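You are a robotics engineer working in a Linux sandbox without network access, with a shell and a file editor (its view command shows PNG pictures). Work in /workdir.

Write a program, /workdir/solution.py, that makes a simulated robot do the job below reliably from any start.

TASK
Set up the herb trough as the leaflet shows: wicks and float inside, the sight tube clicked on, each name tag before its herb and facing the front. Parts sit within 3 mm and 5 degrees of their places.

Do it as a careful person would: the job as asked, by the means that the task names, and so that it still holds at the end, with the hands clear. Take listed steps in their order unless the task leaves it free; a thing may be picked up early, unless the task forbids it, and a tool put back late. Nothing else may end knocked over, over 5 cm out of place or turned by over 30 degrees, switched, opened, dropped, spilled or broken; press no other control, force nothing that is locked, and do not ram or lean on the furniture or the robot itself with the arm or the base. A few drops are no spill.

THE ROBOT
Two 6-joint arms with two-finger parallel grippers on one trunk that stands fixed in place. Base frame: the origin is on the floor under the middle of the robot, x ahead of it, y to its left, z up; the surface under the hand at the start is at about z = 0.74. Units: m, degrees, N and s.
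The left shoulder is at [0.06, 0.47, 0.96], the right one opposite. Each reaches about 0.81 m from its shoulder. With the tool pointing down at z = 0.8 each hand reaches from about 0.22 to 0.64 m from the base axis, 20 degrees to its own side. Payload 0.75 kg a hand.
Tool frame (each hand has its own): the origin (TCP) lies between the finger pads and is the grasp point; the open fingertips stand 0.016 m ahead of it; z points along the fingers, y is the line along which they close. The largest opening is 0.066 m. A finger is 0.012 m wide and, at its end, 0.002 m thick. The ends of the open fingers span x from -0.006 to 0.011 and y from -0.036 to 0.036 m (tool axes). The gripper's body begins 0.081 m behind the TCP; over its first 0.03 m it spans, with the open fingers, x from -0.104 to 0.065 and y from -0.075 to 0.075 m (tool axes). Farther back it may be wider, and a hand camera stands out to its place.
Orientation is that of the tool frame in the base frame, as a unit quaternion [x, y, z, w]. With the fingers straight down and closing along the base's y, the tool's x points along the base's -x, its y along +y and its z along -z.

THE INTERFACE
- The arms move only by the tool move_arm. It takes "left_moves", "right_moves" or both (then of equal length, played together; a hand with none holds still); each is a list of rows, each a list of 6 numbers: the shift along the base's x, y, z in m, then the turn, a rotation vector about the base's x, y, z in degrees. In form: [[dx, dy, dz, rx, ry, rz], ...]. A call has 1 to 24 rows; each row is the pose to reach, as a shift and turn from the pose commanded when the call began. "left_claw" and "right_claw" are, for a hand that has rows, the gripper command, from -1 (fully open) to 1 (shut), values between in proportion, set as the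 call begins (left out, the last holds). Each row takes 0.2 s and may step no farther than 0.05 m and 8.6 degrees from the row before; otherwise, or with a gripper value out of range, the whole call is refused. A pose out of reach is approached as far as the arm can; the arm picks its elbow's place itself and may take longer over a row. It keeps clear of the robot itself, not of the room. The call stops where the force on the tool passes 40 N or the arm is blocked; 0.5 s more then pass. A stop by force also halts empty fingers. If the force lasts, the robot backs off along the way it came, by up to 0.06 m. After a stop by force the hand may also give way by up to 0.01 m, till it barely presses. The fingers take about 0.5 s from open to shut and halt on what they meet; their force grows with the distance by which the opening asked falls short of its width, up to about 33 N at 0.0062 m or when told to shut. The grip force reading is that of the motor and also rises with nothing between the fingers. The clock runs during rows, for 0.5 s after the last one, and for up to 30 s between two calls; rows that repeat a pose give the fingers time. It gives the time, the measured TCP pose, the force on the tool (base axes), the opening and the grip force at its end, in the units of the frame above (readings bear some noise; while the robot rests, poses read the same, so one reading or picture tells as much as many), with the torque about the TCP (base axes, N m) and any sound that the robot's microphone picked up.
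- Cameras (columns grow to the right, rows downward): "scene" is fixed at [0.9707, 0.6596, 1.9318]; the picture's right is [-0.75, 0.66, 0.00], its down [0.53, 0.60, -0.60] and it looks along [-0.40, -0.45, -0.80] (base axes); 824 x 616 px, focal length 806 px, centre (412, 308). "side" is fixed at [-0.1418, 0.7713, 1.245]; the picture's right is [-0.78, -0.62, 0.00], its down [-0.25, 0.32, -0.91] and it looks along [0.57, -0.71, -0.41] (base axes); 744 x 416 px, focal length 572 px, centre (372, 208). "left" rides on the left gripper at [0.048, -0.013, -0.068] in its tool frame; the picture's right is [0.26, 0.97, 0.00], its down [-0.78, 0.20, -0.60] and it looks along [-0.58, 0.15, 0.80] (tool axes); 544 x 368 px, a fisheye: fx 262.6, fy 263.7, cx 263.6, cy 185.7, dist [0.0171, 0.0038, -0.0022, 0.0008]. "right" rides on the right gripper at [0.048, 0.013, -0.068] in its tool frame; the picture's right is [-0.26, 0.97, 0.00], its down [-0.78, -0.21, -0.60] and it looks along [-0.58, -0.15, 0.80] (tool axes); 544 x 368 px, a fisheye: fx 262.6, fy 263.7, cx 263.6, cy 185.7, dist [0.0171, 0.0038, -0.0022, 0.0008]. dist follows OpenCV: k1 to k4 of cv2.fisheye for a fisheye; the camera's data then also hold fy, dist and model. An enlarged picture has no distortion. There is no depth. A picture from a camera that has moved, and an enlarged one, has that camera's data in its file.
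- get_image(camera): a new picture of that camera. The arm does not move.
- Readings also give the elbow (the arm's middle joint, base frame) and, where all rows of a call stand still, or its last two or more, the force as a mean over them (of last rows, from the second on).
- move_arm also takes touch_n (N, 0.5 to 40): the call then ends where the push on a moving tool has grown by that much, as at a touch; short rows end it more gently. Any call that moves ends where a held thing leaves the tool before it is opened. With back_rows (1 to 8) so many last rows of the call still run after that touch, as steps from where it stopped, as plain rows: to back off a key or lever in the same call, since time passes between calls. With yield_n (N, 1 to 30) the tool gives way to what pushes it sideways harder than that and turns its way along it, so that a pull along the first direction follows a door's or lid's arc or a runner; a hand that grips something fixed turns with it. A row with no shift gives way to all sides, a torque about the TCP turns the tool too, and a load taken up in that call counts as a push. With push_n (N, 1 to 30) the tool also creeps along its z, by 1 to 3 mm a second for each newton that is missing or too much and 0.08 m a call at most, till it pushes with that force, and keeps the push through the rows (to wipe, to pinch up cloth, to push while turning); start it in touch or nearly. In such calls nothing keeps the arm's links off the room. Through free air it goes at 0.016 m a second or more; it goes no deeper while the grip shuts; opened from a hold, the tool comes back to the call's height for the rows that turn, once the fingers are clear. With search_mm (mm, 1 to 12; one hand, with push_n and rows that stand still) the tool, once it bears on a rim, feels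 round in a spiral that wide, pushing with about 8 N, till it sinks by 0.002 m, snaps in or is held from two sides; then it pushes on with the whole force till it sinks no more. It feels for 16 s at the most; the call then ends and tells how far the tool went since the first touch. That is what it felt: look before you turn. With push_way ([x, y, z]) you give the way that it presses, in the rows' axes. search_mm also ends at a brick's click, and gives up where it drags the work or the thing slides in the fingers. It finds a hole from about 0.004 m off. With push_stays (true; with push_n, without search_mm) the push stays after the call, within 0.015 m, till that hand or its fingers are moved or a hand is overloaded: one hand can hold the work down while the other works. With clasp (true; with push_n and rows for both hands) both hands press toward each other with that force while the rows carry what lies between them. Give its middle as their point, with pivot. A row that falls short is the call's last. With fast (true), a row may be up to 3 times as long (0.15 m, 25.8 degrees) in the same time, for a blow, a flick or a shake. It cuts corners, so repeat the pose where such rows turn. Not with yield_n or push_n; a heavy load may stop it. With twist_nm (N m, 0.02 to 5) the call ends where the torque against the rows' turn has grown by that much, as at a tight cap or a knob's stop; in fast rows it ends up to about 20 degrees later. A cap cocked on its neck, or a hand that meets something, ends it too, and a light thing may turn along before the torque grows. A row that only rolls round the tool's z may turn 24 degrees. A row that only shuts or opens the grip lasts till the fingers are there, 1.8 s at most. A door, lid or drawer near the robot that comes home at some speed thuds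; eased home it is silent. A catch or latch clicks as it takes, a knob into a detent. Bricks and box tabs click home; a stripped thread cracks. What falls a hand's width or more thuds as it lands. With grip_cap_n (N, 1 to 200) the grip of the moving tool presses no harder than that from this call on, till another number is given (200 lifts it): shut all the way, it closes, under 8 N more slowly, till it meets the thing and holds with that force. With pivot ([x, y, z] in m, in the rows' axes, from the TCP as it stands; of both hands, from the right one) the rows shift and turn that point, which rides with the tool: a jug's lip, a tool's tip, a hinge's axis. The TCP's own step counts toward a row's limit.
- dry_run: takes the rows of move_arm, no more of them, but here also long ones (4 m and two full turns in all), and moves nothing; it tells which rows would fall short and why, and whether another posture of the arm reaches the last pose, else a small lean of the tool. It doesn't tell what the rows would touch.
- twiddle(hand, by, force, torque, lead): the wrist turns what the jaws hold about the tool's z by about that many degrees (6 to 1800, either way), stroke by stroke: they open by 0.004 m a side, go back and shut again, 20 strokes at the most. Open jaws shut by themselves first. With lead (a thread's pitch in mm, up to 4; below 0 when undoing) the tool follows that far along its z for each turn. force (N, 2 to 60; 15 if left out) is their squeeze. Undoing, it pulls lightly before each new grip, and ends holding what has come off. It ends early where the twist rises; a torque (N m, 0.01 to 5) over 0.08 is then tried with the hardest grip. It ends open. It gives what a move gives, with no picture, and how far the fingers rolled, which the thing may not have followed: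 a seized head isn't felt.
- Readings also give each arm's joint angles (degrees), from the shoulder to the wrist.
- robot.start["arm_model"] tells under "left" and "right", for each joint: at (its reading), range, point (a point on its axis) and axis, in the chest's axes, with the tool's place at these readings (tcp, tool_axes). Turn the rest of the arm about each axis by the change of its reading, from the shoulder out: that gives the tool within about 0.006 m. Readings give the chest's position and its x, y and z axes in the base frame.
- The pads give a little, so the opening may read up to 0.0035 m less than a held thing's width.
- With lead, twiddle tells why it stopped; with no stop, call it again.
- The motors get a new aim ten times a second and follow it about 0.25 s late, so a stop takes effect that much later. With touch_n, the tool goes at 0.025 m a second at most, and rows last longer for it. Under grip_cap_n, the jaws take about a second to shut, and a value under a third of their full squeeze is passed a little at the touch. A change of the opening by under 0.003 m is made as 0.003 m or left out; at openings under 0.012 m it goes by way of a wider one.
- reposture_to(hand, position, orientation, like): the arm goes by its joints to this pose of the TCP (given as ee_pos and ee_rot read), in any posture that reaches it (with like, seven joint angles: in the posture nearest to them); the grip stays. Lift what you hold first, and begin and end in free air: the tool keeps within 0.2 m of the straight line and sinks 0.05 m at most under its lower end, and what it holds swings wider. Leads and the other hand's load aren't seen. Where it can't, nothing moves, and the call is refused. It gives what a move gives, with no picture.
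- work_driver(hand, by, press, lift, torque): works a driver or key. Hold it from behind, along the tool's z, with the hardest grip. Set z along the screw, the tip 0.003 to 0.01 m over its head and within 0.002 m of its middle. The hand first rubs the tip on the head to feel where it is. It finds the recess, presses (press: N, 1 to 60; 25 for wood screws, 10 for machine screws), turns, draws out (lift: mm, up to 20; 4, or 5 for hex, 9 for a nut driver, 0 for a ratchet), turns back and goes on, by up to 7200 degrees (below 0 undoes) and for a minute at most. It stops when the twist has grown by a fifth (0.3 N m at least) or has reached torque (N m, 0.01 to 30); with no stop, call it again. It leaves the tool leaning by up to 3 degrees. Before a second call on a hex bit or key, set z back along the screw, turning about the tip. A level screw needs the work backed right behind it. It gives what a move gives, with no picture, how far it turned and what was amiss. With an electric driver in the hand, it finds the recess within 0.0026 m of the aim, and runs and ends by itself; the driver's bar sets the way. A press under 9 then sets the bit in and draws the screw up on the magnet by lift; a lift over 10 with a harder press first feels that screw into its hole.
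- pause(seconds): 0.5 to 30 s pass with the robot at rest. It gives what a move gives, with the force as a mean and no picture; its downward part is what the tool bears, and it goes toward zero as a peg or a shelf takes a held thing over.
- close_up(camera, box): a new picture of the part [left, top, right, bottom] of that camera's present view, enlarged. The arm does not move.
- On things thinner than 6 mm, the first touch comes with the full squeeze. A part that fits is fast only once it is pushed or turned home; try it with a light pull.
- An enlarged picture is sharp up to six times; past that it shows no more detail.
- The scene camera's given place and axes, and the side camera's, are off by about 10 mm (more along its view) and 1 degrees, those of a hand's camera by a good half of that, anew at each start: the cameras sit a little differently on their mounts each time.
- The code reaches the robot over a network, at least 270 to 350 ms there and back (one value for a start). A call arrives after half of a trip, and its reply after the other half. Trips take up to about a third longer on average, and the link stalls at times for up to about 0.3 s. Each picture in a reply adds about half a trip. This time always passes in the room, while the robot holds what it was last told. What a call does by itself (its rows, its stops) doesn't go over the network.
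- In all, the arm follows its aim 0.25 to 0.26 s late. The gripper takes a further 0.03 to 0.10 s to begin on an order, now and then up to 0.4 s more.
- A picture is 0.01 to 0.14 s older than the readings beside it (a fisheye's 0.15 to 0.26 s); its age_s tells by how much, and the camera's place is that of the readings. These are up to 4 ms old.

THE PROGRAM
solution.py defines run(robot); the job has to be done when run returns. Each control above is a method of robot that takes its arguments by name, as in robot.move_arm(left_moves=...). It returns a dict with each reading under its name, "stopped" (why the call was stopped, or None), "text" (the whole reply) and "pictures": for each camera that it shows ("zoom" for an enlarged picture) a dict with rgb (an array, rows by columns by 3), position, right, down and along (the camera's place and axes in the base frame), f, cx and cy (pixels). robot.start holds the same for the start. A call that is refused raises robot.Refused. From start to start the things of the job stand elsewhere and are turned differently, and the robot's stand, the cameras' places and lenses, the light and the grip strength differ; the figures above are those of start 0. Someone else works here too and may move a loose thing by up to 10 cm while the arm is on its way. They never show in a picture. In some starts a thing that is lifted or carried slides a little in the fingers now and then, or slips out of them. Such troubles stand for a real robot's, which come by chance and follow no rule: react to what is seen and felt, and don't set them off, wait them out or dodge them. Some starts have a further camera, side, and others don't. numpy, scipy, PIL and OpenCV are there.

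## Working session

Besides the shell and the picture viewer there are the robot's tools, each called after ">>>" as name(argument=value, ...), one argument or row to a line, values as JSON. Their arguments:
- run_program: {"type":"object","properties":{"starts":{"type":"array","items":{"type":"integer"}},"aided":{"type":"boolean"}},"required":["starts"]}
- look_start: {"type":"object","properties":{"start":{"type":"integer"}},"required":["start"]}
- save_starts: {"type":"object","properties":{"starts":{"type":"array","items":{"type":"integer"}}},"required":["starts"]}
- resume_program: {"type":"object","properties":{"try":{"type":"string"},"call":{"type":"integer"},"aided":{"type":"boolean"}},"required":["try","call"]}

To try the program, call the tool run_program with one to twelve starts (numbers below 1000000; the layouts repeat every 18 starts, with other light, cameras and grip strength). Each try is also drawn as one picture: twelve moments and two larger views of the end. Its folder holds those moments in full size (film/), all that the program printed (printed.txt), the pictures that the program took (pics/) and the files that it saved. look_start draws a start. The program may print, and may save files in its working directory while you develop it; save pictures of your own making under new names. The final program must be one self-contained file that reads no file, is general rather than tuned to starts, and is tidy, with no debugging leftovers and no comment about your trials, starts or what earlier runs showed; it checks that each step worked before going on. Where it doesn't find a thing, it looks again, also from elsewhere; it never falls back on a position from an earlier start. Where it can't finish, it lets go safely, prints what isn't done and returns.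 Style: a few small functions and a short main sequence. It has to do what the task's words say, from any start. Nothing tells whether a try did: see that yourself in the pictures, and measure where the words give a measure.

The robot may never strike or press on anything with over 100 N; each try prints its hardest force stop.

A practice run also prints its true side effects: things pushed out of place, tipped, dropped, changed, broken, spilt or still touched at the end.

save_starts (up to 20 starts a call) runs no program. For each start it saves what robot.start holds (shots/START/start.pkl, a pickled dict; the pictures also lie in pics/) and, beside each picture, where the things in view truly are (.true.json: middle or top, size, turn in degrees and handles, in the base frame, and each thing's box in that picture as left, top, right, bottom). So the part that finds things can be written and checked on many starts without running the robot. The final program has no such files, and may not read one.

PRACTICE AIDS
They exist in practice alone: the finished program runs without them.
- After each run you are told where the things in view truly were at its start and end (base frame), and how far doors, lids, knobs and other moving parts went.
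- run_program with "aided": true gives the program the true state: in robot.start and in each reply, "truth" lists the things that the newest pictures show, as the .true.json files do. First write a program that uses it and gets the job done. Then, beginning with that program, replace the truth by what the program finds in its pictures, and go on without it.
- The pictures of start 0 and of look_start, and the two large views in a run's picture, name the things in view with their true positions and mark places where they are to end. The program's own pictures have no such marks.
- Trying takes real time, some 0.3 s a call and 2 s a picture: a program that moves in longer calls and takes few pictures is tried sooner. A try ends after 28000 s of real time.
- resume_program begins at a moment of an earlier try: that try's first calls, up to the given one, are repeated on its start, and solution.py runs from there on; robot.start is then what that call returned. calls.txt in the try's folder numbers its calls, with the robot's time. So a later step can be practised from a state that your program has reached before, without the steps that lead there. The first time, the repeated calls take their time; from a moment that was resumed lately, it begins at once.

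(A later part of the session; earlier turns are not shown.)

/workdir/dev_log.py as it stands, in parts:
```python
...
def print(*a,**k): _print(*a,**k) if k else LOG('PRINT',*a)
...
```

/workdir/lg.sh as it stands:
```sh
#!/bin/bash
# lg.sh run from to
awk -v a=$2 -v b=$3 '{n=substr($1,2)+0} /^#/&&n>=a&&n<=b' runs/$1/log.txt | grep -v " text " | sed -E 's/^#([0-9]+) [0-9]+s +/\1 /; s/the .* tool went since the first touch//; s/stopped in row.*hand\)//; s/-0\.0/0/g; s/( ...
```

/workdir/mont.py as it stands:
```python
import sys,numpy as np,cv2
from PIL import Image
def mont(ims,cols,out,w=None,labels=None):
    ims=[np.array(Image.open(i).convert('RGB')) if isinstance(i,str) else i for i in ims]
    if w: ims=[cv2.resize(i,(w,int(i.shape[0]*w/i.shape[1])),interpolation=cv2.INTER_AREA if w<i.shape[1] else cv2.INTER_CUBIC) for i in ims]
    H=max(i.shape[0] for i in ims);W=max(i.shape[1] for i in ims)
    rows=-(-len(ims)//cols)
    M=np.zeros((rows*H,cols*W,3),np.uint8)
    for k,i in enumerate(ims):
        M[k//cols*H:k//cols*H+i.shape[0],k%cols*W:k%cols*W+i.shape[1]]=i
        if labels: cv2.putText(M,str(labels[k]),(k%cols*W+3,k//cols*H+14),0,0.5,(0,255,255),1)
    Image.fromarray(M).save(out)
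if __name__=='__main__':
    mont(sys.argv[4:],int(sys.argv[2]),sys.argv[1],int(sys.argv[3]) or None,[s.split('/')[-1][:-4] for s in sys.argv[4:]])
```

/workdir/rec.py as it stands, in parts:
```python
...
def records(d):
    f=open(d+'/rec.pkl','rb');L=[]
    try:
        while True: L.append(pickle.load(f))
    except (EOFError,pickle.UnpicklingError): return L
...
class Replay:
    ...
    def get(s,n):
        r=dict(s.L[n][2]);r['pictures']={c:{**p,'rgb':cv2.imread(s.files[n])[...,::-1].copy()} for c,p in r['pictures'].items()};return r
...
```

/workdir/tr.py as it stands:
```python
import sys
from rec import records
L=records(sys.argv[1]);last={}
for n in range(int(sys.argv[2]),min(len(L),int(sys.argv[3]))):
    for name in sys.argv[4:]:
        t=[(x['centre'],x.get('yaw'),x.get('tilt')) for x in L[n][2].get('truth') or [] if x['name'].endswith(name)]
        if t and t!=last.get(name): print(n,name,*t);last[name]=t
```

>>> run_program(
  starts=[95,104,82,84,74,107,83,85,79,100,113,122],
  aided=true,
)

```text
start 95: the program ran to its end; ended at 1153 s after 634 calls; force stops 0; side effects: none; picture: runs/019_start95/film.png
truly, at the start (base frame, m): herb trough middle [0.54, -0.004, 0.777], turned -87.0 degrees; trough deck middle [0.483, 0.359, 0.768], turned 1.0 degrees; basil pot middle [0.696, -0.067, 0.769], turned -18.0 degrees; basil name tag middle [0.611, -0.254, 0.769], turned -86.0 degrees; wick stick middle [0.35, 0.074, 0.761], turned -71.0 degrees; chives pot middle [0.385, -0.098, 0.797], turned -85.0 degrees; chives name tag middle [0.506, -0.262, 0.769], turned -86.0 degrees; wick stick middle [0.506, 0.192, 0.77], turned 66.0 degrees; sage pot middle [0.661, -0.568, 0.769], turned -173.0 degrees; sage name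 tag middle [0.401, -0.269, 0.769], turned -86.0 degrees; wick stick middle [0.373, 0.142, 0.761], turned 145.0 degrees; gauge float middle [0.534, 0.229, 0.793], turned 91.0 degrees; sight tube middle [0.604, 0.23, 0.774], turned 91.0 degrees; herb pot board middle [0.51, -0.321, 0.752], turned -86.0 degrees; trough deck board middle [0.483, 0.304, 0.752], turned -89.0 degrees
truly, at the end (base frame, m): herb trough middle [0.535, 0.003, 0.777], turned -84.0 degrees; trough deck middle [0.535, 0.004, 0.809], turned -84.0 degrees; basil pot middle [0.539, 0.105, 0.834], turned -68.0 degrees; basil name tag middle [0.484, 0.099, 0.818], turned -84.0 degrees; wick stick middle [0.555, -0.055, 0.766], turned -66.0 degrees; chives pot middle [0.547, 0.026, 0.834], turned 12.0 degrees; chives name tag middle [0.493, 0.019, 0.818], turned -84.0 degrees; wick stick middle [0.539, 0.104, 0.766], turned 83.0 degrees; sage pot middle [0.554, -0.055, 0.834], turned -51.0 degrees; sage name tag middle [0.501, -0.06, 0.818], turned -84.0 degrees; wick stick middle [0.547, 0.025, 0.766], turned 164.0 degrees; gauge float middle [0.569, -0.112, 0.789], turned 55.0 degrees; sight tube middle [0.569, -0.111, 0.838], turned 10.0 degrees; trough deck board middle [0.483, 0.304, 0.752], turned -89.0 degrees; herb pot board middle [0.51, -0.322, 0.752], turned -86.0 degrees; red sock middle [0.508, 0.526, 0.759], its own corners (two of the hem, then the upper outer ends) [[0.584, 0.537, 0.747], [0.481, 0.544, 0.741], [0.499, 0.513, 0.741], [0.496, 0.466, 0.743]], the middle of its top edge [0.533, 0.539, 0.797], 34% lying open
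{'The herb trough is set up.': 1}

start 104: the program ran to its end; ended at 1043 s after 557 calls; force stops 0; side effects: none; picture: runs/019_start104/film.png
truly, at the start (base frame, m): herb trough middle [0.504, -0.105, 0.777], turned -85.0 degrees; trough deck middle [0.447, 0.265, 0.768], turned -2.0 degrees; basil pot middle [0.438, -0.606, 0.797], turned 114.0 degrees; basil name tag middle [0.553, -0.352, 0.769], turned -88.0 degrees; wick stick middle [0.319, 0.042, 0.761], turned 167.0 degrees; chives pot middle [0.532, -0.512, 0.806], turned -1.0 degrees; chives name tag middle [0.448, -0.355, 0.769], turned -88.0 degrees; wick stick middle [0.576, 0.057, 0.746], turned -3.0 degrees; sage pot middle [0.43, -0.452, 0.806], turned -42.0 degrees; sage name tag middle [0.344, -0.359, 0.769], turned -88.0 degrees; wick stick middle [0.602, -0.003, 0.761], turned 112.0 degrees; gauge float middle [0.492, 0.133, 0.793], turned 88.0 degrees; sight tube middle [0.562, 0.13, 0.774], turned 88.0 degrees; red sock middle [0.458, 0.425, 0.759], its own corners (two of the hem, then the upper outer ends) [[0.535, 0.437, 0.747], [0.431, 0.444, 0.741], [0.449, 0.412, 0.741], [0.446, 0.366, 0.743]], the middle of its top edge [0.483, 0.439, 0.797], 34% lying open; herb pot board middle [0.451, -0.415, 0.752], turned -88.0 degrees; batter jug middle [0.78, 0.59, 0.94], turned 180.0 degrees
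truly, at the end (base frame, m): herb trough middle [0.5, -0.106, 0.777], turned -84.0 degrees; trough deck middle [0.5, -0.107, 0.809], turned -84.0 degrees; basil pot middle [0.506, -0.006, 0.834], turned 36.0 degrees; basil name tag middle [0.45, -0.012, 0.818], turned -84.0 degrees; chives pot middle [0.513, -0.086, 0.834], turned 146.0 degrees; chives name tag middle [0.458, -0.091, 0.818], turned -84.0 degrees; wick stick middle [0.504, -0.005, 0.766], turned -178.0 degrees; sage pot middle [0.521, -0.166, 0.834], turned 17.0 degrees; sage name tag middle [0.467, -0.171, 0.818], turned -84.0 degrees; wick stick middle [0.512, -0.085, 0.766], turned 131.0 degrees; gauge float middle [0.534, -0.221, 0.789], turned -108.0 degrees; sight tube middle [0.534, -0.222, 0.838], turned 179.0 degrees; red sock middle [0.458, 0.425, 0.759], its own corners (two of the hem, then the upper outer ends) [[0.535, 0.437, 0.747], [0.431, 0.444, 0.741], [0.449, 0.412, 0.741], [0.446, 0.366, 0.743]], the middle of its top edge [0.483, 0.439, 0.797], 34% lying open; herb pot board middle [0.45, -0.416, 0.752], turned -88.0 degrees; trough deck board middle [0.445, 0.21, 0.752], turned -92.0 degrees
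{'The herb trough is set up.': 1}

start 82: the program ran to its end; ended at 989 s after 556 calls; force stops 0; side effects: none; picture: runs/019_start82/film.png
truly, at the start (base frame, m): herb trough middle [0.488, -0.008, 0.777], turned -89.0 degrees; trough deck middle [0.431, 0.391, 0.768], turned 177.0 degrees; basil pot middle [0.597, -0.287, 0.806], turned -94.0 degrees; basil name tag middle [0.552, -0.28, 0.769], turned -95.0 degrees; wick stick middle [0.343, 0.068, 0.761], turned -27.0 degrees; chives pot middle [0.437, -0.485, 0.797], turned -138.0 degrees; chives name tag middle [0.447, -0.271, 0.769], turned -95.0 degrees; wick stick middle [0.579, 0.049, 0.761], turned -125.0 degrees; sage pot middle [0.309, -0.398, 0.806], turned 9.0 degrees; sage name tag middle [0.342, -0.262, 0.769], turned -95.0 degrees; wick stick middle [0.34, 0.103, 0.761], turned -135.0 degrees; gauge float middle [0.505, 0.225, 0.793], turned 90.0 degrees; sight tube middle [0.575, 0.225, 0.774], turned 90.0 degrees; herb pot board middle [0.442, -0.33, 0.752], turned -95.0 degrees; trough deck board middle [0.455, 0.3, 0.752], turned -90.0 degrees; herb trough leaflet middle [0.746, -0.035, 0.873], turned -91.0 degrees
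truly, at the end (base frame, m): herb trough middle [0.463, -0.01, 0.777], turned -89.0 degrees; trough deck middle [0.463, -0.01, 0.809], turned -89.0 degrees; basil pot middle [0.475, 0.091, 0.834], turned -35.0 degrees; basil name tag middle [0.421, 0.089, 0.818], turned -89.0 degrees; wick stick middle [0.477, 0.01, 0.766], turned -51.0 degrees; chives pot middle [0.478, 0.011, 0.834], turned 1.0 degrees; chives name tag middle [0.423, 0.01, 0.818], turned -89.0 degrees; sage pot middle [0.48, -0.069, 0.834], turned 62.0 degrees; sage name tag middle [0.424, -0.07, 0.818], turned -88.0 degrees; wick stick middle [0.479, -0.07, 0.766], turned 173.0 degrees; gauge float middle [0.488, -0.127, 0.789], turned 145.0 degrees; sight tube middle [0.488, -0.127, 0.838], turned -130.0 degrees; herb pot board middle [0.44, -0.33, 0.752], turned -95.0 degrees; red sock middle [0.458, 0.525, 0.759], its own corners (two of the hem, then the upper outer ends) [[0.535, 0.537, 0.747], [0.431, 0.544, 0.741], [0.449, 0.512, 0.741], [0.446, 0.466, 0.743]], the middle of its top edge [0.483, 0.539, 0.797], 34% lying open; trough deck board middle [0.455, 0.3, 0.752], turned -90.0 degrees
{'Trying again: the sage pot is not where it was expected.': 1, 'The herb trough is set up.': 1}

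start 84: the program ran to its end; ended at 1455 s after 741 calls; force stops 0; side effects: none; picture: runs/019_start84/film.png
truly, at the start (base frame, m): herb trough middle [0.538, -0.017, 0.777], turned -96.0 degrees; trough deck middle [0.499, 0.36, 0.768], turned -2.0 degrees; basil pot middle [0.65, -0.348, 0.806], turned -90.0 degrees; basil name tag middle [0.61, -0.26, 0.769], turned -90.0 degrees; wick stick middle [0.508, 0.166, 0.761], turned 43.0 degrees; chives pot middle [0.693, -0.063, 0.769], turned -4.0 degrees; chives name tag middle [0.505, -0.26, 0.769], turned -90.0 degrees; wick stick middle [0.459, 0.203, 0.77], turned 106.0 degrees; sage pot middle [0.564, -0.484, 0.797], turned -134.0 degrees; sage name tag middle [0.4, -0.26, 0.769], turned -90.0 degrees; wick stick middle [0.425, -0.06, 0.761], turned -18.0 degrees; gauge float middle [0.525, 0.217, 0.793], turned -19.0 degrees; sight tube middle [0.615, 0.227, 0.774], turned 88.0 degrees; herb pot board middle [0.505, -0.32, 0.752], turned -90.0 degrees; trough deck board middle [0.497, 0.305, 0.752], turned -92.0 degrees
truly, at the end (base frame, m): herb trough middle [0.522, -0.039, 0.777], turned -97.0 degrees; trough deck middle [0.522, -0.039, 0.809], turned -96.0 degrees; basil pot middle [0.545, 0.06, 0.834], turned -65.0 degrees; basil name tag middle [0.493, 0.065, 0.818], turned -97.0 degrees; wick stick middle [0.546, 0.059, 0.766], turned 153.0 degrees; chives pot middle [0.539, -0.021, 0.834], turned -7.0 degrees; chives name tag middle [0.484, -0.014, 0.818], turned -97.0 degrees; wick stick middle [0.538, -0.021, 0.766], turned 62.0 degrees; sage pot middle [0.53, -0.1, 0.834], turned 158.0 degrees; sage name tag middle [0.475, -0.094, 0.818], turned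 -96.0 degrees; wick stick middle [0.529, -0.1, 0.766], turned 25.0 degrees; gauge float middle [0.53, -0.159, 0.789], turned -111.0 degrees; sight tube middle [0.531, -0.159, 0.838], turned -178.0 degrees; herb pot board middle [0.505, -0.32, 0.752], turned -90.0 degrees; trough deck board middle [0.497, 0.305, 0.752], turned -92.0 degrees; red sock middle [0.508, 0.526, 0.759], its own corners (two of the hem, then the upper outer ends) [[0.584, 0.537, 0.747], [0.481, 0.544, 0.741], [0.499, 0.513, 0.741], [0.496, 0.466, 0.743]], the middle of its top edge [0.533, 0.539, 0.797], 34% lying open
{'Trying again: the deck is not where it was expected.': 1, 'The herb trough is set up.': 1}

start 74: the program ran to its end; ended at 1031 s after 587 calls; force stops 0; side effects: none; picture: runs/019_start74/film.png
truly, at the start (base frame, m): herb trough middle [0.516, -0.025, 0.777], turned -89.0 degrees; trough deck middle [0.522, 0.347, 0.768], turned -3.0 degrees; basil pot middle [0.61, -0.421, 0.806], turned -41.0 degrees; basil name tag middle [0.61, -0.26, 0.769], turned -90.0 degrees; wick stick middle [0.329, 0.294, 0.746], turned -99.0 degrees; chives pot middle [0.362, -0.378, 0.806], turned -100.0 degrees; chives name tag middle [0.505, -0.26, 0.769], turned -90.0 degrees; wick stick middle [0.415, -0.028, 0.761], turned 9.0 degrees; sage pot middle [0.527, -0.531, 0.797], turned -86.0 degrees; sage name tag middle [0.4, -0.26, 0.769], turned -90.0 degrees; wick stick middle [0.341, 0.035, 0.761], turned 108.0 degrees; gauge float middle [0.582, 0.196, 0.793], turned -39.0 degrees; sight tube middle [0.636, 0.212, 0.774], turned 87.0 degrees; herb pot board middle [0.505, -0.32, 0.752], turned -90.0 degrees; trough deck board middle [0.52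, 0.292, 0.752], turned -93.0 degrees
truly, at the end (base frame, m): herb trough middle [0.517, -0.029, 0.777], turned -91.0 degrees; trough deck middle [0.518, -0.028, 0.809], turned -91.0 degrees; basil pot middle [0.535, 0.071, 0.834], turned 118.0 degrees; basil name tag middle [0.48, 0.072, 0.818], turned -91.0 degrees; wick stick middle [0.534, 0.071, 0.766], turned 116.0 degrees; chives pot middle [0.533, -0.008, 0.834], turned 37.0 degrees; chives name tag middle [0.479, -0.007, 0.818], turned -91.0 degrees; wick stick middle [0.532, -0.009, 0.766], turned 94.0 degrees; sage pot middle [0.532, -0.089, 0.834], turned 34.0 degrees; sage name tag middle [0.478, -0.087, 0.818], turned -91.0 degrees; wick stick middle [0.531, -0.089, 0.766], turned 137.0 degrees; gauge float middle [0.537, -0.147, 0.789], turned -30.0 degrees; sight tube middle [0.538, -0.147, 0.838], turned 158.0 degrees; red sock middle [0.508, 0.525, 0.759], its own corners (two of the hem, then the upper outer ends) [[0.585, 0.537, 0.747], [0.481, 0.544, 0.741], [0.499, 0.512, 0.741], [0.496, 0.466, 0.743]], the middle of its top edge [0.533, 0.539, 0.797], 34% lying open; herb pot board middle [0.504, -0.32, 0.752], turned -90.0 degrees; trough deck board middle [0.52, 0.292, 0.752], turned -93.0 degrees
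{'The herb trough is set up.': 1}

start 107: the program ran to its end; ended at 1457 s after 764 calls; force stops 0; side effects: none; picture: runs/019_start107/film.png
truly, at the start (base frame, m): herb trough middle [0.536, -0.013, 0.777], turned -97.0 degrees; trough deck middle [0.497, 0.363, 0.768], turned -3.0 degrees; basil pot middle [0.618, -0.388, 0.806], turned 172.0 degrees; basil name tag middle [0.603, -0.279, 0.769], turned -92.0 degrees; wick stick middle [0.622, 0.159, 0.751], turned 164.0 degrees; chives pot middle [0.697, -0.482, 0.797], turned 57.0 degrees; chives name tag middle [0.498, -0.275, 0.769], turned -92.0 degrees; wick stick middle [0.357, 0.103, 0.761], turned -85.0 degrees; sage pot middle [0.406, -0.573, 0.769], turned -178.0 degrees; sage name tag middle [0.393, -0.27, 0.769], turned -92.0 degrees; wick stick middle [0.367, 0.014, 0.761], turned 106.0 degrees; gauge float middle [0.545, 0.213, 0.793], turned 50.0 degrees; sight tube middle [0.594, 0.219, 0.774], turned 120.0 degrees; herb pot board middle [0.496, -0.335, 0.752], turned -92.0 degrees; trough deck board middle [0.494, 0.308, 0.752], turned -93.0 degrees; serviette middle [0.763, -0.339, 0.76], its own corners [[0.692, -0.375, 0.751], [0.719, -0.269, 0.758], [0.721, -0.286, 0.757], [0.837, -0.435, 0.741]], 25% lying open
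truly, at the end (base frame, m): herb trough middle [0.532, -0.028, 0.777], turned -102.0 degrees; trough deck middle [0.533, -0.028, 0.809], turned -102.0 degrees; basil pot middle [0.569, 0.067, 0.834], turned 22.0 degrees; basil name tag middle [0.515, 0.078, 0.818], turned -101.0 degrees; wick stick middle [0.568, 0.067, 0.766], turned 56.0 degrees; chives pot middle [0.551, -0.011, 0.834], turned 117.0 degrees; chives name tag middle [0.498, 0.0, 0.818], turned -102.0 degrees; wick stick middle [0.534, -0.09, 0.766], turned -137.0 degrees; sage pot middle [0.535, -0.09, 0.834], turned -71.0 degrees; sage name tag middle [0.481, -0.078, 0.818], turned -103.0 degrees; wick stick middle [0.551, -0.011, 0.766], turned 145.0 degrees; gauge float middle [0.529, -0.148, 0.789], turned -45.0 degrees; sight tube middle [0.529, -0.148, 0.838], turned 63.0 degrees; herb pot board middle [0.495, -0.335, 0.752], turned -92.0 degrees; trough deck board middle [0.494, 0.308, 0.752], turned -93.0 degrees; red sock middle [0.508, 0.525, 0.759], its own corners (two of the hem, then the upper outer ends) [[0.585, 0.537, 0.747], [0.481, 0.544, 0.741], [0.499, 0.512, 0.741], [0.496, 0.466, 0.743]], the middle of its top edge [0.533, 0.539, 0.797], 34% lying open
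{'Trying again: the deck slipped from the fingers.': 1, 'Trying again: the sight tube does not go into its place.': 1, 'The herb trough is set up.': 1}

start 83: the program ran to its end; ended at 1294 s after 653 calls; force stops 2, the hardest at 49 N; side effects: none; picture: runs/019_start83/film.png
truly, at the start (base frame, m): herb trough middle [0.484, -0.072, 0.777], turned -95.0 degrees; trough deck middle [0.471, 0.319, 0.768], turned 0.0 degrees; basil pot middle [0.685, -0.546, 0.797], turned -180.0 degrees; basil name tag middle [0.56, -0.31, 0.769], turned -90.0 degrees; wick stick middle [0.273, -0.013, 0.761], turned 95.0 degrees; chives pot middle [0.455, -0.581, 0.797], turned -53.0 degrees; chives name tag middle [0.455, -0.31, 0.769], turned -90.0 degrees; wick stick middle [0.628, 0.105, 0.761], turned -20.0 degrees; sage pot middle [0.3, -0.154, 0.797], turned -86.0 degrees; sage name tag middle [0.35, -0.31, 0.769], turned -90.0 degrees; wick stick middle [0.311, 0.065, 0.761], turned -37.0 degrees; gauge float middle [0.52, 0.189, 0.793], turned 90.0 degrees; sight tube middle [0.587, 0.175, 0.774], turned -95.0 degrees; trough deck board middle [0.471, 0.264, 0.752], turned -90.0 degrees; herb pot board middle [0.455, -0.37, 0.752], turned -90.0 degrees; herb trough leaflet middle [0.763, -0.068, 0.873], turned -92.0 degrees
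truly, at the end (base frame, m): herb trough middle [0.477, -0.082, 0.777], turned -97.0 degrees; trough deck middle [0.476, -0.083, 0.809], turned -97.0 degrees; basil pot middle [0.502, 0.016, 0.834], turned -110.0 degrees; basil name tag middle [0.449, 0.022, 0.818], turned -97.0 degrees; wick stick middle [0.483, -0.144, 0.766], turned -51.0 degrees; chives pot middle [0.492, -0.064, 0.834], turned 157.0 degrees; chives name tag middle [0.439, -0.058, 0.818], turned -97.0 degrees; wick stick middle [0.503, 0.016, 0.766], turned 7.0 degrees; sage pot middle [0.482, -0.145, 0.834], turned -44.0 degrees; sage name tag middle [0.428, -0.137, 0.818], turned -97.0 degrees; wick stick middle [0.493, -0.063, 0.766], turned -106.0 degrees; gauge float middle [0.484, -0.202, 0.789], turned -121.0 degrees; sight tube middle [0.483, -0.202, 0.838], turned 129.0 degrees; red sock middle [0.458, 0.475, 0.759], its own corners (two of the hem, then the upper outer ends) [[0.535, 0.487, 0.747], [0.431, 0.494, 0.741], [0.449, 0.462, 0.741], [0.446, 0.416, 0.743]], the middle of its top edge [0.483, 0.489, 0.797], 34% lying open; herb pot board middle [0.455, -0.37, 0.752], turned -90.0 degrees; trough deck board middle [0.471, 0.264, 0.752], turned -90.0 degrees
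{'Trying again: the deck slipped from the fingers.': 1, 'Trying again: the chives pot slipped from the fingers.': 1, 'Trying again: the right arm was stopped: stopped in row 2 (right hand): the force on the tool passed its limit at 40 N (the readings are from after th': 1, 'The herb trough is set up.': 1}

start 85: the program ran to its end; ended at 1547 s after 776 calls; force stops 0; side effects: none; picture: runs/019_start85/film.png
truly, at the start (base frame, m): herb trough middle [0.538, -0.017, 0.777], turned -90.0 degrees; trough deck middle [0.485, 0.355, 0.768], turned 2.0 degrees; basil pot middle [0.463, -0.293, 0.806], turned -1.0 degrees; basil name tag middle [0.613, -0.254, 0.769], turned -90.0 degrees; wick stick middle [0.381, 0.053, 0.761], turned 135.0 degrees; chives pot middle [0.565, -0.496, 0.797], turned -174.0 degrees; chives name tag middle [0.508, -0.255, 0.769], turned -90.0 degrees; wick stick middle [0.449, 0.008, 0.761], turned 170.0 degrees; sage pot middle [0.374, -0.433, 0.806], turned 10.0 degrees; sage name tag middle [0.403, -0.255, 0.769], turned -90.0 degrees; wick stick middle [0.364, 0.175, 0.77], turned -64.0 degrees; gauge float middle [0.534, 0.207, 0.793], turned 70.0 degrees; sight tube middle [0.61, 0.23, 0.774], turned 92.0 degrees; herb pot board middle [0.508, -0.315, 0.752], turned -90.0 degrees; trough deck board middle [0.487, 0.3, 0.752], turned -88.0 degrees
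truly, at the end (base frame, m): herb trough middle [0.543, -0.022, 0.777], turned -89.0 degrees; trough deck middle [0.559, -0.021, 0.808], turned -89.0 degrees; basil pot middle [0.463, -0.293, 0.806], turned -1.0 degrees; basil name tag middle [0.613, -0.254, 0.769], turned -90.0 degrees; wick stick middle [0.558, -0.002, 0.766], turned 31.0 degrees; chives pot middle [0.565, -0.496, 0.797], turned -174.0 degrees; chives name tag middle [0.508, -0.255, 0.769], turned -90.0 degrees; wick stick middle [0.557, 0.078, 0.766], turned 179.0 degrees; sage pot middle [0.374, -0.433, 0.806], turned 10.0 degrees; sage name tag middle [0.403, -0.255, 0.769], turned -90.0 degrees; wick stick middle [0.559, -0.082, 0.766], turned -164.0 degrees; gauge float middle [0.57, -0.139, 0.79], turned -38.0 degrees; sight tube middle [0.61, 0.23, 0.774], turned 92.0 degrees; trough deck board middle [0.487, 0.3, 0.752], turned -88.0 degrees; red sock middle [0.508, 0.525, 0.759], its own corners (two of the hem, then the upper outer ends) [[0.585, 0.537, 0.747], [0.481, 0.544, 0.741], [0.499, 0.512, 0.741], [0.496, 0.466, 0.743]], the middle of its top edge [0.533, 0.539, 0.797], 34% lying open; herb pot board middle [0.508, -0.315, 0.752], turned -90.0 degrees
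CRASH KeyboardInterrupt()
{'Trying again: the deck has swung round in the fingers.': 1, 'Trying again: the deck seems out of reach.': 3}

start 79: the program ran to its end; ended at 1353 s after 715 calls; force stops 0; side effects: none; picture: runs/019_start79/film.png
truly, at the start (base frame, m): herb trough middle [0.487, -0.06, 0.777], turned -89.0 degrees; trough deck middle [0.474, 0.307, 0.768], turned 168.0 degrees; basil pot middle [0.582, -0.495, 0.806], turned 59.0 degrees; basil name tag middle [0.566, -0.313, 0.769], turned -95.0 degrees; wick stick middle [0.293, -0.114, 0.761], turned -29.0 degrees; chives pot middle [0.445, -0.62, 0.769], turned 172.0 degrees; chives name tag middle [0.461, -0.305, 0.769], turned -95.0 degrees; wick stick middle [0.381, -0.108, 0.761], turned 31.0 degrees; sage pot middle [0.309, -0.468, 0.806], turned -9.0 degrees; sage name tag middle [0.356, -0.296, 0.769], turned -95.0 degrees; wick stick middle [0.363, 0.028, 0.761], turned 53.0 degrees; gauge float middle [0.512, 0.165, 0.793], turned 64.0 degrees; sight tube middle [0.558, 0.173, 0.774], turned 53.0 degrees; trough deck board middle [0.451, 0.242, 0.752], turned -93.0 degrees; herb pot board middle [0.456, -0.365, 0.752], turned -95.0 degrees
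truly, at the end (base frame, m): herb trough middle [0.487, -0.059, 0.777], turned -89.0 degrees; trough deck middle [0.488, -0.058, 0.809], turned -88.0 degrees; basil pot middle [0.5, 0.043, 0.834], turned 178.0 degrees; basil name tag middle [0.445, 0.041, 0.818], turned -88.0 degrees; wick stick middle [0.503, -0.119, 0.766], turned 177.0 degrees; chives pot middle [0.502, -0.037, 0.834], turned -90.0 degrees; chives name tag middle [0.448, -0.039, 0.818], turned -88.0 degrees; wick stick middle [0.499, 0.042, 0.766], turned 100.0 degrees; sage pot middle [0.504, -0.119, 0.834], turned -157.0 degrees; sage name tag middle [0.45, -0.119, 0.818], turned -88.0 degrees; wick stick middle [0.501, -0.038, 0.766], turned 13.0 degrees; gauge float middle [0.512, -0.176, 0.789], turned -141.0 degrees; sight tube middle [0.513, -0.176, 0.838], turned 101.0 degrees; red sock middle [0.458, 0.476, 0.759], its own corners (two of the hem, then the upper outer ends) [[0.534, 0.487, 0.747], [0.431, 0.494, 0.741], [0.449, 0.463, 0.741], [0.446, 0.416, 0.743]], the middle of its top edge [0.483, 0.489, 0.797], 34% lying open; herb pot board middle [0.456, -0.365, 0.752], turned -95.0 degrees; trough deck board middle [0.442, 0.243, 0.752], turned -93.0 degrees
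{'The herb trough is set up.': 1}

start 100: the program ran to its end; ended at 1242 s after 635 calls; force stops 0; side effects: none; picture: runs/019_start100/film.png
truly, at the start (base frame, m): herb trough middle [0.488, -0.008, 0.777], turned -89.0 degrees; trough deck middle [0.431, 0.391, 0.768], turned 177.0 degrees; basil pot middle [0.597, -0.287, 0.806], turned -94.0 degrees; basil name tag middle [0.552, -0.28, 0.769], turned -95.0 degrees; wick stick middle [0.343, 0.068, 0.761], turned -27.0 degrees; chives pot middle [0.437, -0.485, 0.797], turned -138.0 degrees; chives name tag middle [0.447, -0.271, 0.769], turned -95.0 degrees; wick stick middle [0.579, 0.049, 0.761], turned -125.0 degrees; sage pot middle [0.309, -0.398, 0.806], turned 9.0 degrees; sage name tag middle [0.342, -0.262, 0.769], turned -95.0 degrees; wick stick middle [0.34, 0.103, 0.761], turned -135.0 degrees; gauge float middle [0.505, 0.225, 0.793], turned 90.0 degrees; sight tube middle [0.575, 0.225, 0.774], turned 90.0 degrees; trough deck board middle [0.455, 0.3, 0.752], turned -90.0 degrees; herb pot board middle [0.442, -0.33, 0.752], turned -95.0 degrees; herb trough leaflet middle [0.746, -0.035, 0.873], turned -91.0 degrees
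truly, at the end (base frame, m): herb trough middle [0.473, -0.022, 0.777], turned -91.0 degrees; trough deck middle [0.472, -0.021, 0.809], turned -91.0 degrees; basil pot middle [0.488, 0.079, 0.834], turned -40.0 degrees; basil name tag middle [0.434, 0.08, 0.818], turned -92.0 degrees; wick stick middle [0.488, -0.002, 0.766], turned 48.0 degrees; chives pot middle [0.487, -0.002, 0.834], turned 164.0 degrees; chives name tag middle [0.433, 0.0, 0.818], turned -92.0 degrees; wick stick middle [0.489, 0.078, 0.766], turned -61.0 degrees; sage pot middle [0.486, -0.08, 0.834], turned 92.0 degrees; sage name tag middle [0.431, -0.081, 0.818], turned -91.0 degrees; wick stick middle [0.486, -0.082, 0.766], turned 174.0 degrees; gauge float middle [0.493, -0.141, 0.789], turned -123.0 degrees; sight tube middle [0.492, -0.14, 0.838], turned -125.0 degrees; herb pot board middle [0.441, -0.331, 0.752], turned -95.0 degrees; red sock middle [0.458, 0.525, 0.759], its own corners (two of the hem, then the upper outer ends) [[0.535, 0.537, 0.747], [0.431, 0.544, 0.741], [0.449, 0.512, 0.741], [0.446, 0.466, 0.743]], the middle of its top edge [0.483, 0.539, 0.797], 34% lying open; trough deck board middle [0.455, 0.3, 0.752], turned -90.0 degrees
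{'Trying again: the chives pot slipped from the fingers.': 1, 'The herb trough is set up.': 1}

start 113: the program ran to its end; ended at 1569 s after 800 calls; force stops 0; side effects: none; picture: runs/019_start113/film.png
truly, at the start (base frame, m): herb trough middle [0.54, -0.004, 0.777], turned -87.0 degrees; trough deck middle [0.483, 0.358, 0.768], turned 1.0 degrees; basil pot middle [0.696, -0.068, 0.769], turned -18.0 degrees; basil name tag middle [0.611, -0.255, 0.769], turned -86.0 degrees; wick stick middle [0.35, 0.074, 0.761], turned -71.0 degrees; chives pot middle [0.385, -0.098, 0.797], turned -85.0 degrees; chives name tag middle [0.506, -0.262, 0.769], turned -86.0 degrees; wick stick middle [0.506, 0.192, 0.77], turned 66.0 degrees; sage pot middle [0.661, -0.568, 0.769], turned -173.0 degrees; sage name tag middle [0.401, -0.269, 0.769], turned -86.0 degrees; wick stick middle [0.373, 0.142, 0.761], turned 145.0 degrees; gauge float middle [0.534, 0.229, 0.793], turned 91.0 degrees; sight tube middle [0.604, 0.23, 0.774], turned 91.0 degrees; herb pot board middle [0.51, -0.322, 0.752], turned -86.0 degrees; trough deck board middle [0.483, 0.303, 0.752], turned -89.0 degrees; serviette middle [0.763, -0.339, 0.76], its own corners [[0.692, -0.375, 0.751], [0.719, -0.269, 0.758], [0.721, -0.286, 0.757], [0.837, -0.435, 0.741]], 25% lying open
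truly, at the end (base frame, m): herb trough middle [0.544, 0.007, 0.777], turned -82.0 degrees; trough deck middle [0.544, 0.008, 0.809], turned -81.0 degrees; basil pot middle [0.542, 0.109, 0.834], turned 81.0 degrees; basil name tag middle [0.489, 0.101, 0.818], turned -81.0 degrees; wick stick middle [0.567, -0.05, 0.766], turned -67.0 degrees; chives pot middle [0.555, 0.03, 0.834], turned -4.0 degrees; chives name tag middle [0.502, 0.022, 0.818], turned -82.0 degrees; wick stick middle [0.543, 0.108, 0.766], turned 75.0 degrees; sage pot middle [0.566, -0.049, 0.834], turned -48.0 degrees; sage name tag middle [0.514, -0.056, 0.818], turned -81.0 degrees; wick stick middle [0.555, 0.029, 0.766], turned 165.0 degrees; gauge float middle [0.583, -0.106, 0.789], turned -55.0 degrees; sight tube middle [0.583, -0.105, 0.838], turned 110.0 degrees; trough deck board middle [0.483, 0.303, 0.752], turned -89.0 degrees; herb pot board middle [0.51, -0.322, 0.752], turned -86.0 degrees; red sock middle [0.508, 0.525, 0.759], its own corners (two of the hem, then the upper outer ends) [[0.585, 0.537, 0.747], [0.481, 0.544, 0.741], [0.499, 0.512, 0.741], [0.496, 0.466, 0.743]], the middle of its top edge [0.533, 0.539, 0.797], 34% lying open
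{'Trying again: the basil pot seems out of reach.': 2, 'The herb trough is set up.': 1}

start 122: the program ran to its end; ended at 1207 s after 632 calls; force stops 0; side effects: none; picture: runs/019_start122/film.png
truly, at the start (base frame, m): herb trough middle [0.504, -0.105, 0.777], turned -85.0 degrees; trough deck middle [0.447, 0.265, 0.768], turned -2.0 degrees; basil pot middle [0.438, -0.606, 0.797], turned 114.0 degrees; basil name tag middle [0.553, -0.352, 0.769], turned -88.0 degrees; wick stick middle [0.319, 0.042, 0.761], turned 167.0 degrees; chives pot middle [0.532, -0.512, 0.806], turned -1.0 degrees; chives name tag middle [0.448, -0.355, 0.769], turned -88.0 degrees; wick stick middle [0.576, 0.057, 0.746], turned -3.0 degrees; sage pot middle [0.43, -0.452, 0.806], turned -42.0 degrees; sage name tag middle [0.344, -0.359, 0.769], turned -88.0 degrees; wick stick middle [0.602, -0.003, 0.761], turned 112.0 degrees; gauge float middle [0.492, 0.133, 0.793], turned 88.0 degrees; sight tube middle [0.562, 0.13, 0.774], turned 88.0 degrees; herb pot board middle [0.451, -0.415, 0.752], turned -88.0 degrees; trough deck board middle [0.445, 0.21, 0.752], turned -92.0 degrees; serviette middle [0.713, -0.439, 0.76], its own corners [[0.642, -0.475, 0.751], [0.669, -0.369, 0.758], [0.671, -0.386, 0.757], [0.787, -0.535, 0.741]], 25% lying open
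truly, at the end (base frame, m): herb trough middle [0.501, -0.108, 0.777], turned -86.0 degrees; trough deck middle [0.501, -0.108, 0.809], turned -86.0 degrees; basil pot middle [0.509, -0.006, 0.834], turned -59.0 degrees; basil name tag middle [0.454, -0.01, 0.818], turned -86.0 degrees; wick stick middle [0.52, -0.167, 0.766], turned 104.0 degrees; chives pot middle [0.515, -0.087, 0.834], turned -50.0 degrees; chives name tag middle [0.46, -0.09, 0.818], turned -87.0 degrees; wick stick middle [0.508, -0.007, 0.766], turned -169.0 degrees; sage pot middle [0.521, -0.166, 0.834], turned -61.0 degrees; sage name tag middle [0.465, -0.17, 0.818], turned -86.0 degrees; wick stick middle [0.514, -0.087, 0.766], turned 88.0 degrees; gauge float middle [0.532, -0.224, 0.789], turned -54.0 degrees; sight tube middle [0.532, -0.224, 0.838], turned -29.0 degrees; red sock middle [0.458, 0.425, 0.759], its own corners (two of the hem, then the upper outer ends) [[0.535, 0.437, 0.747], [0.431, 0.444, 0.741], [0.449, 0.412, 0.741], [0.446, 0.366, 0.743]], the middle of its top edge [0.483, 0.439, 0.797], 34% lying open; herb pot board middle [0.451, -0.415, 0.752], turned -88.0 degrees; trough deck board middle [0.446, 0.209, 0.752], turned -92.0 degrees
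{'Trying again: the deck has swung round in the fingers.': 1, 'Trying again: the sight tube was missed.': 1, 'The herb trough is set up.': 1}
```

```bash
cd /workdir; python3 - <<'E'
from rec import records
for s in (104,82):
    L=records(f'runs/019_start{s}')
    for n in range(len(L)-1,0,-1):
        w=[x['centre'] for x in L[n][2].get('truth') or [] if 'wick' in x['name']]
        if len(w)==3: print(s,n,len(L),w);break
E
grep -n "plan deck" runs/019_start85/log.txt | head -3 | cut -c1-60; ./lg.sh 019_start85 195 400 | head -90
```

```text
104 557 558 [[0.52, -0.165, 0.766], [0.504, -0.005, 0.766], [0.512, -0.085, 0.766]]
82 556 557 [[0.477, 0.01, 0.766], [0.476, 0.09, 0.766], [0.479, -0.07, 0.766]]
114:#214 397s plan deck 2.2 l w31 l35/e100>l34/e47 [0.544, -
135:#266 479s plan deck 2.4 r w31 l40/e52>l40/e54 [0.545, -0
158:#323 584s plan deck 2.0 r w31 l-40/e56>l-35/e52 [0.543, 
196 hold float 1 .97 (.7 .2 -1.6|-.2 1.1 .1)
196 confirm trough 1 .75 (.6 -1.0 -.5|.0 .2 .5)
198 hold float 1 .89 (.1 .1 -.7|-.1 .2 .1)
198 confirm trough 1 .82 (-.3 .1 -.2|0 .0 .4)
199 above (-.6 -.1 15.8|.0 .1 -.3) [1. 1. 2.]
203 down (.6 .5 -1.3|.1 .0 -.3) [2. 1. 5.] .3 .0 .0 1.7
207 confirm trough 1 .85 (.2 .7 -.2|.1 .1 -.2)
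207 confirm float 1 .97 (.1 -.2 .1|.0 -.1 -.1)
207 holds float (.2 .0 .1|.1 .0 -.1)
207 holds float (.2 .0 .1|.1 .0 -.1)
214 confirm trough 3 .69 (.9 -.2 -.6|.5 0 -.4)
214 confirm wick 3 .98 (-.5 .1 .4|.3 2.1 -.9)
214 holds wick (-.8 -1.0 .5|-2.1 .2 -1.0)
214 confirm wick 3 .98 (.4 -.4 .4|-.9 -.5 1.1)
214 holds wick (0 -.2 .6|.6 -.9 1.5)
214 confirm wick 3 .98 (-.4 .6 .4|-.4 -.2 .3)
214 holds wick (-.5 -.6 .6|.2 -.3 .6)
214 confirm float 3 .89 (.3 .7 .9|-1.1 -.6 .1)
214 holds float (-1.3 -.1 1.0|.7 -1.0 -.1)
214 plan deck 2.2 l w31 l35/e100>l34/e47 [0.544, 021, .798]
217 confirm deck 1 .99 (.0 .1 .4|0 .1 .0)
222 at (.2 -.8 .1|-.2 -.1 .1) [-1. -.  3.]
223 grip gap 30.7 21.5
225 hold deck 1 .95 (.2 -.6 -.6|.6 .4 .3)
227 hold deck 1 .78 (.1 -.1 -.6|.5 -.1 0)
229 hold deck 1 .77 (.0 0 -.3|.2 0 0)
233 above (.2 .5 38.0|.4 -.2 .3) [ . -. -.]
239 down (-2.4 -1.3 11.6|-.1 .2 -.5) [-. -.  1.] .5 1.7 1.6 2.0 1.0 -.5
243 above (-.3 .1 11.9|.1 0 .1) [-8.  9. -1.]
246 down (1.8 -3.0 9.8|-.8 -.9 0) [-2.  1.  6.] 1.9 3.5 7.3
251 above (.2 .1 14.3|.2 .1 .1) [-7.  7. -2.]
254 down (2.3 -1.7 9.6|-.6 -.8 .0) [-1.  1.  4.] 1.2 3.1 6.9
255 feel : [0007, 0007, 0062] : it sank and bears again, or is held from two sides; the commanded pose is now the measured one
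255 down (.9 -2.7 3.7|-.8 -1.1 -.4) [-5.  6.  1.]
259 confirm trough 1 .61 (4.6 -2.0 .2|-.3 .0 .8)
259 confirm deck 1 .88 (-2.8 -.9 3.5|-1.1 -.3 .0)
259 holds deck (.7 -2.9 3.5|.3 -1.1 0)
266 confirm trough 3 .65 (-2.8 .4 .3|.2 -.6 -.6)
266 confirm deck 3 .92 (-.6 .4 .4|-.3 -.1 -.2)
266 holds deck (.5 .0 3.5|-.1 -1.6 .4)
266 plan deck 2.4 r w31 l40/e52>l40/e54 [0.545, 022, .799]
268 confirm deck 1 .86 (.6 .0 .1|0 .1 .1)
276 at (.8 -.6 -2.6|.0 -.4 .0) [0. 1. 4.]
277 grip gap 30.7 22.3
279 hold deck 1 .72 (-.7 -.5 5.5|.6 -8.9 .5)
281 hold deck 1 .77 (.3 -.1 .1|.8 -.3 .2)
283 hold deck 1 .78 (-.1 -.1 .4|.3 -.2 0)
286 above (-.5 -.5 37.7|-.1 -.2 -.2) [-6. -5. -3.]
292 down (-.3 .5 12.0|0 .1 .1) [0. 1. 2.] -2.7 -.1 .3 -1.1 -.7 0
292 above (-.3 .5 12.0|0 .1 .1) [0. 1. 2.]
295 down (2.2 1.2 6.0|.2 -.8 -.1) [-2. -2.  8.] 1.9 4.2 9.1
299 above (.2 -.5 14.4|-.2 -.1 0) [-6. -6. -1.]
303 down (3.0 1.8 6.0|.4 -1.0 .1) [-1. -1.  7.] -.4 .9 5.0 9.3
304 feel : [0012, 0018, 0051] : it sank and bears again, or is held from two sides; the commanded pose is now the measured one
304 down (2.3 .8 .4|1.0 -1.6 .5) [-4. -5.  1.]
308 confirm trough 1 .00 (.0 .0 .0|.0 .0 .0)
308 confirm deck 1 .83 (.1 .1 4.1|.1 -3.5 1.4)
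308 holds deck (-.1 -.6 4.0|3.6 .1 1.4)
315 confirm trough 3 .80 (-2.0 .4 -.1|.2 -.2 .8)
315 confirm trough 3 .80 (.1 .1 .1|.1 -.1 .0)
323 confirm trough 3 .69 (.8 -.1 -.7|.1 -.1 .2)
323 confirm deck 3 .97 (0 -.2 -.9|.1 -1.3 .2)
323 holds deck (.2 .8 3.8|4.4 -.2 .6)
323 plan deck 2.0 r w31 l-40/e56>l-35/e52 [0.543, 022, .798]
325 confirm deck 1 .98 (.4 .0 -.1|.0 0 .1)
329 at (.5 -.3 -.4|.1 .1 .2) [-.  2.  2.]
330 grip gap 31.2 22.0
332 hold deck 1 .00 (0 0 .0|0 .0 .0)
332 PRINT Trying again: the deck has swung round in the fingers.
351 confirm trough 3 .60 (.2 -.4 -.1|-.2 .2 -.3)
351 confirm trough 3 .57 (.3 .0 -.7|-.1 .3 -.2)
351 find trough .61 ([0.544, 022, .777], '')
358 confirm trough 3 .69 (-.6 -.7 .0|.1 .2 0)
358 confirm trough 3 .70 (-.2 .1 -.1|.1 .2 .1)
365 confirm trough 3 .55 (-1.2 .3 .4|0 -.1 .1)
365 confirm deck 3 .00 (.0 .0 .0|.0 .0 .0)
365 find deck .85 ([0.559, 022, .807], 'lying')
374 confirm trough 3 .85 (.9 1.0 .4|.0 .3 .0)
374 confirm deck 3 .93 (-.1 .2 .3|-.2 .3 .0)
374 holds deck (.2 14.7 -1.9|63.3 -1.9 1.6)
374 plan deck inf
374 room [inf, inf, inf, inf] 0 []
374 PRINT Trying again: the deck seems out of reach.
382 confirm trough 3 .00 (.0 .0 .0|.0 .0 .0)
382 confirm trough 3 .00 (.0 .0 .0|.0 .0 .0)
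382 find trough .50 None
```

```bash
cd /workdir; python3 tr.py runs/019_start85 222 340 "trough" "deck" "float" | tr -d '[](),' | awk '{printf "%s | ", $0} NR%3==0{print ""}'; ls runs/019_start85/dbg | grep -E "^(229|266|323|332|374|279)"; python3 mont.py /tmp/m.png 1 1500 runs/019_start85/dbg/{266,323,374}_confirm_deck.jpg;  python3 mont.py /tmp/m2.png 4 450 runs/019_start85/dbg/{229,279,283,332}_hold_deck.jpg
```

```text
222 trough 0.543 -0.02 0.777 -90.0 0 | 222 deck 0.485 0.355 0.768 2.0 0 | 222 float 0.565 -0.139 0.789 -33.0 0 | 
224 deck 0.484 0.355 0.797 2.0 0 | 226 deck 0.544 -0.021 0.859 -90.0 1 | 228 deck 0.545 -0.021 0.861 -89.0 1 | 
230 deck 0.545 -0.022 0.848 -89.0 1 | 231 deck 0.544 -0.019 0.846 -89.0 2 | 232 deck 0.545 -0.022 0.848 -89.0 1 | 
233 deck 0.545 -0.02 0.847 -89.0 1 | 234 deck 0.544 -0.022 0.844 -89.0 1 | 235 deck 0.544 -0.023 0.841 -90.0 1 | 
236 deck 0.543 -0.023 0.836 -90.0 1 | 237 deck 0.544 -0.023 0.832 -90.0 1 | 237 float 0.565 -0.14 0.789 -32.0 1 | 
238 deck 0.544 -0.023 0.827 -90.0 1 | 239 deck 0.543 -0.022 0.821 -90.0 1 | 239 float 0.565 -0.139 0.789 -32.0 0 | 
240 deck 0.543 -0.02 0.82 -89.0 1 | 240 float 0.566 -0.138 0.789 -33.0 1 | 241 deck 0.544 -0.021 0.82 -89.0 1 | 
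241 float 0.566 -0.139 0.789 -33.0 1 | 243 deck 0.544 -0.021 0.821 -89.0 1 | 243 float 0.566 -0.138 0.789 -33.0 2 | 
244 deck 0.545 -0.023 0.82 -89.0 1 | 244 float 0.567 -0.139 0.789 -33.0 2 | 245 deck 0.545 -0.023 0.818 -89.0 1 | 
245 float 0.567 -0.14 0.789 -33.0 3 | 246 deck 0.546 -0.024 0.818 -89.0 1 | 246 float 0.567 -0.14 0.79 -34.0 4 | 
247 deck 0.544 -0.021 0.819 -89.0 0 | 247 float 0.566 -0.138 0.789 -34.0 1 | 248 deck 0.544 -0.02 0.82 -89.0 1 | 
249 deck 0.544 -0.021 0.819 -90.0 0 | 249 float 0.565 -0.139 0.789 -34.0 1 | 250 deck 0.544 -0.02 0.82 -89.0 0 | 
250 float 0.566 -0.138 0.789 -34.0 1 | 251 deck 0.545 -0.021 0.824 -89.0 0 | 251 float 0.566 -0.138 0.789 -34.0 2 | 
252 deck 0.545 -0.021 0.821 -89.0 1 | 253 deck 0.546 -0.022 0.819 -89.0 1 | 253 float 0.567 -0.139 0.789 -33.0 3 | 
254 deck 0.547 -0.022 0.818 -89.0 1 | 254 float 0.567 -0.139 0.79 -33.0 4 | 255 trough 0.545 -0.02 0.777 -90.0 0 | 
255 deck 0.545 -0.023 0.814 -90.0 2 | 255 float 0.567 -0.139 0.789 -33.0 2 | 256 deck 0.545 -0.022 0.815 -90.0 2 | 
256 float 0.567 -0.139 0.789 -33.0 1 | 257 deck 0.545 -0.022 0.814 -90.0 2 | 277 deck 0.544 -0.023 0.814 -90.0 2 | 
277 float 0.567 -0.14 0.789 -33.0 1 | 278 deck 0.545 -0.023 0.862 -89.0 9 | 278 float 0.567 -0.139 0.789 -33.0 0 | 
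279 deck 0.545 -0.022 0.862 -89.0 9 | 280 deck 0.543 -0.022 0.863 -89.0 1 | 282 deck 0.541 -0.022 0.858 -88.0 0 | 
284 deck 0.54 -0.022 0.848 -88.0 1 | 285 deck 0.543 -0.023 0.849 -88.0 1 | 286 deck 0.542 -0.023 0.85 -89.0 1 | 
287 deck 0.541 -0.023 0.843 -88.0 1 | 288 deck 0.542 -0.022 0.841 -88.0 1 | 289 deck 0.542 -0.022 0.837 -88.0 1 | 
290 deck 0.542 -0.022 0.831 -88.0 1 | 291 deck 0.542 -0.022 0.828 -89.0 1 | 292 deck 0.542 -0.022 0.824 -89.0 1 | 
293 deck 0.543 -0.022 0.821 -88.0 1 | 294 deck 0.543 -0.022 0.818 -89.0 0 | 295 deck 0.544 -0.021 0.818 -89.0 0 | 
295 float 0.568 -0.138 0.789 -33.0 1 | 296 deck 0.542 -0.021 0.825 -89.0 1 | 296 float 0.567 -0.139 0.789 -33.0 0 | 
297 deck 0.543 -0.023 0.826 -89.0 1 | 300 deck 0.543 -0.022 0.822 -88.0 1 | 301 deck 0.543 -0.021 0.819 -88.0 0 | 
302 deck 0.544 -0.021 0.818 -88.0 0 | 302 float 0.568 -0.138 0.789 -33.0 1 | 303 deck 0.545 -0.02 0.818 -88.0 0 | 
303 float 0.568 -0.138 0.789 -33.0 2 | 304 trough 0.543 -0.022 0.777 -89.0 0 | 304 deck 0.544 -0.022 0.814 -88.0 5 | 
304 float 0.568 -0.139 0.789 -35.0 2 | 305 deck 0.544 -0.022 0.814 -88.0 4 | 305 float 0.568 -0.14 0.789 -35.0 2 | 
306 deck 0.544 -0.022 0.814 -88.0 5 | 330 deck 0.544 -0.023 0.814 -89.0 5 | 330 float 0.567 -0.14 0.789 -36.0 1 | 
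331 deck 0.559 -0.022 0.843 -89.0 68 | 331 float 0.566 -0.14 0.789 -36.0 0 | 333 deck 0.558 -0.023 0.835 -89.0 68 | 
334 deck 0.558 -0.023 0.83 -89.0 68 | 334 float 0.567 -0.14 0.789 -36.0 1 | 335 deck 0.558 -0.023 0.825 -89.0 66 | 
336 deck 0.557 -0.022 0.824 -89.0 63 | 336 float 0.568 -0.14 0.789 -37.0 3 | 337 deck 0.556 -0.022 0.82 -88.0 61 | 
337 float 0.569 -0.139 0.79 -37.0 4 | 338 deck 0.556 -0.022 0.811 -89.0 61 | 338 float 0.569 -0.139 0.79 -38.0 4 | 
339 deck 0.557 -0.022 0.809 -89.0 63 | 339 float 0.569 -0.139 0.79 -38.0 5 | 229_hold_deck.jpg
266_confirm_deck.jpg
266_confirm_trough.jpg
279_hold_deck.jpg
323_confirm_deck.jpg
323_confirm_trough.jpg
332_hold_deck.jpg
374_confirm_deck.jpg
374_confirm_trough.jpg
```

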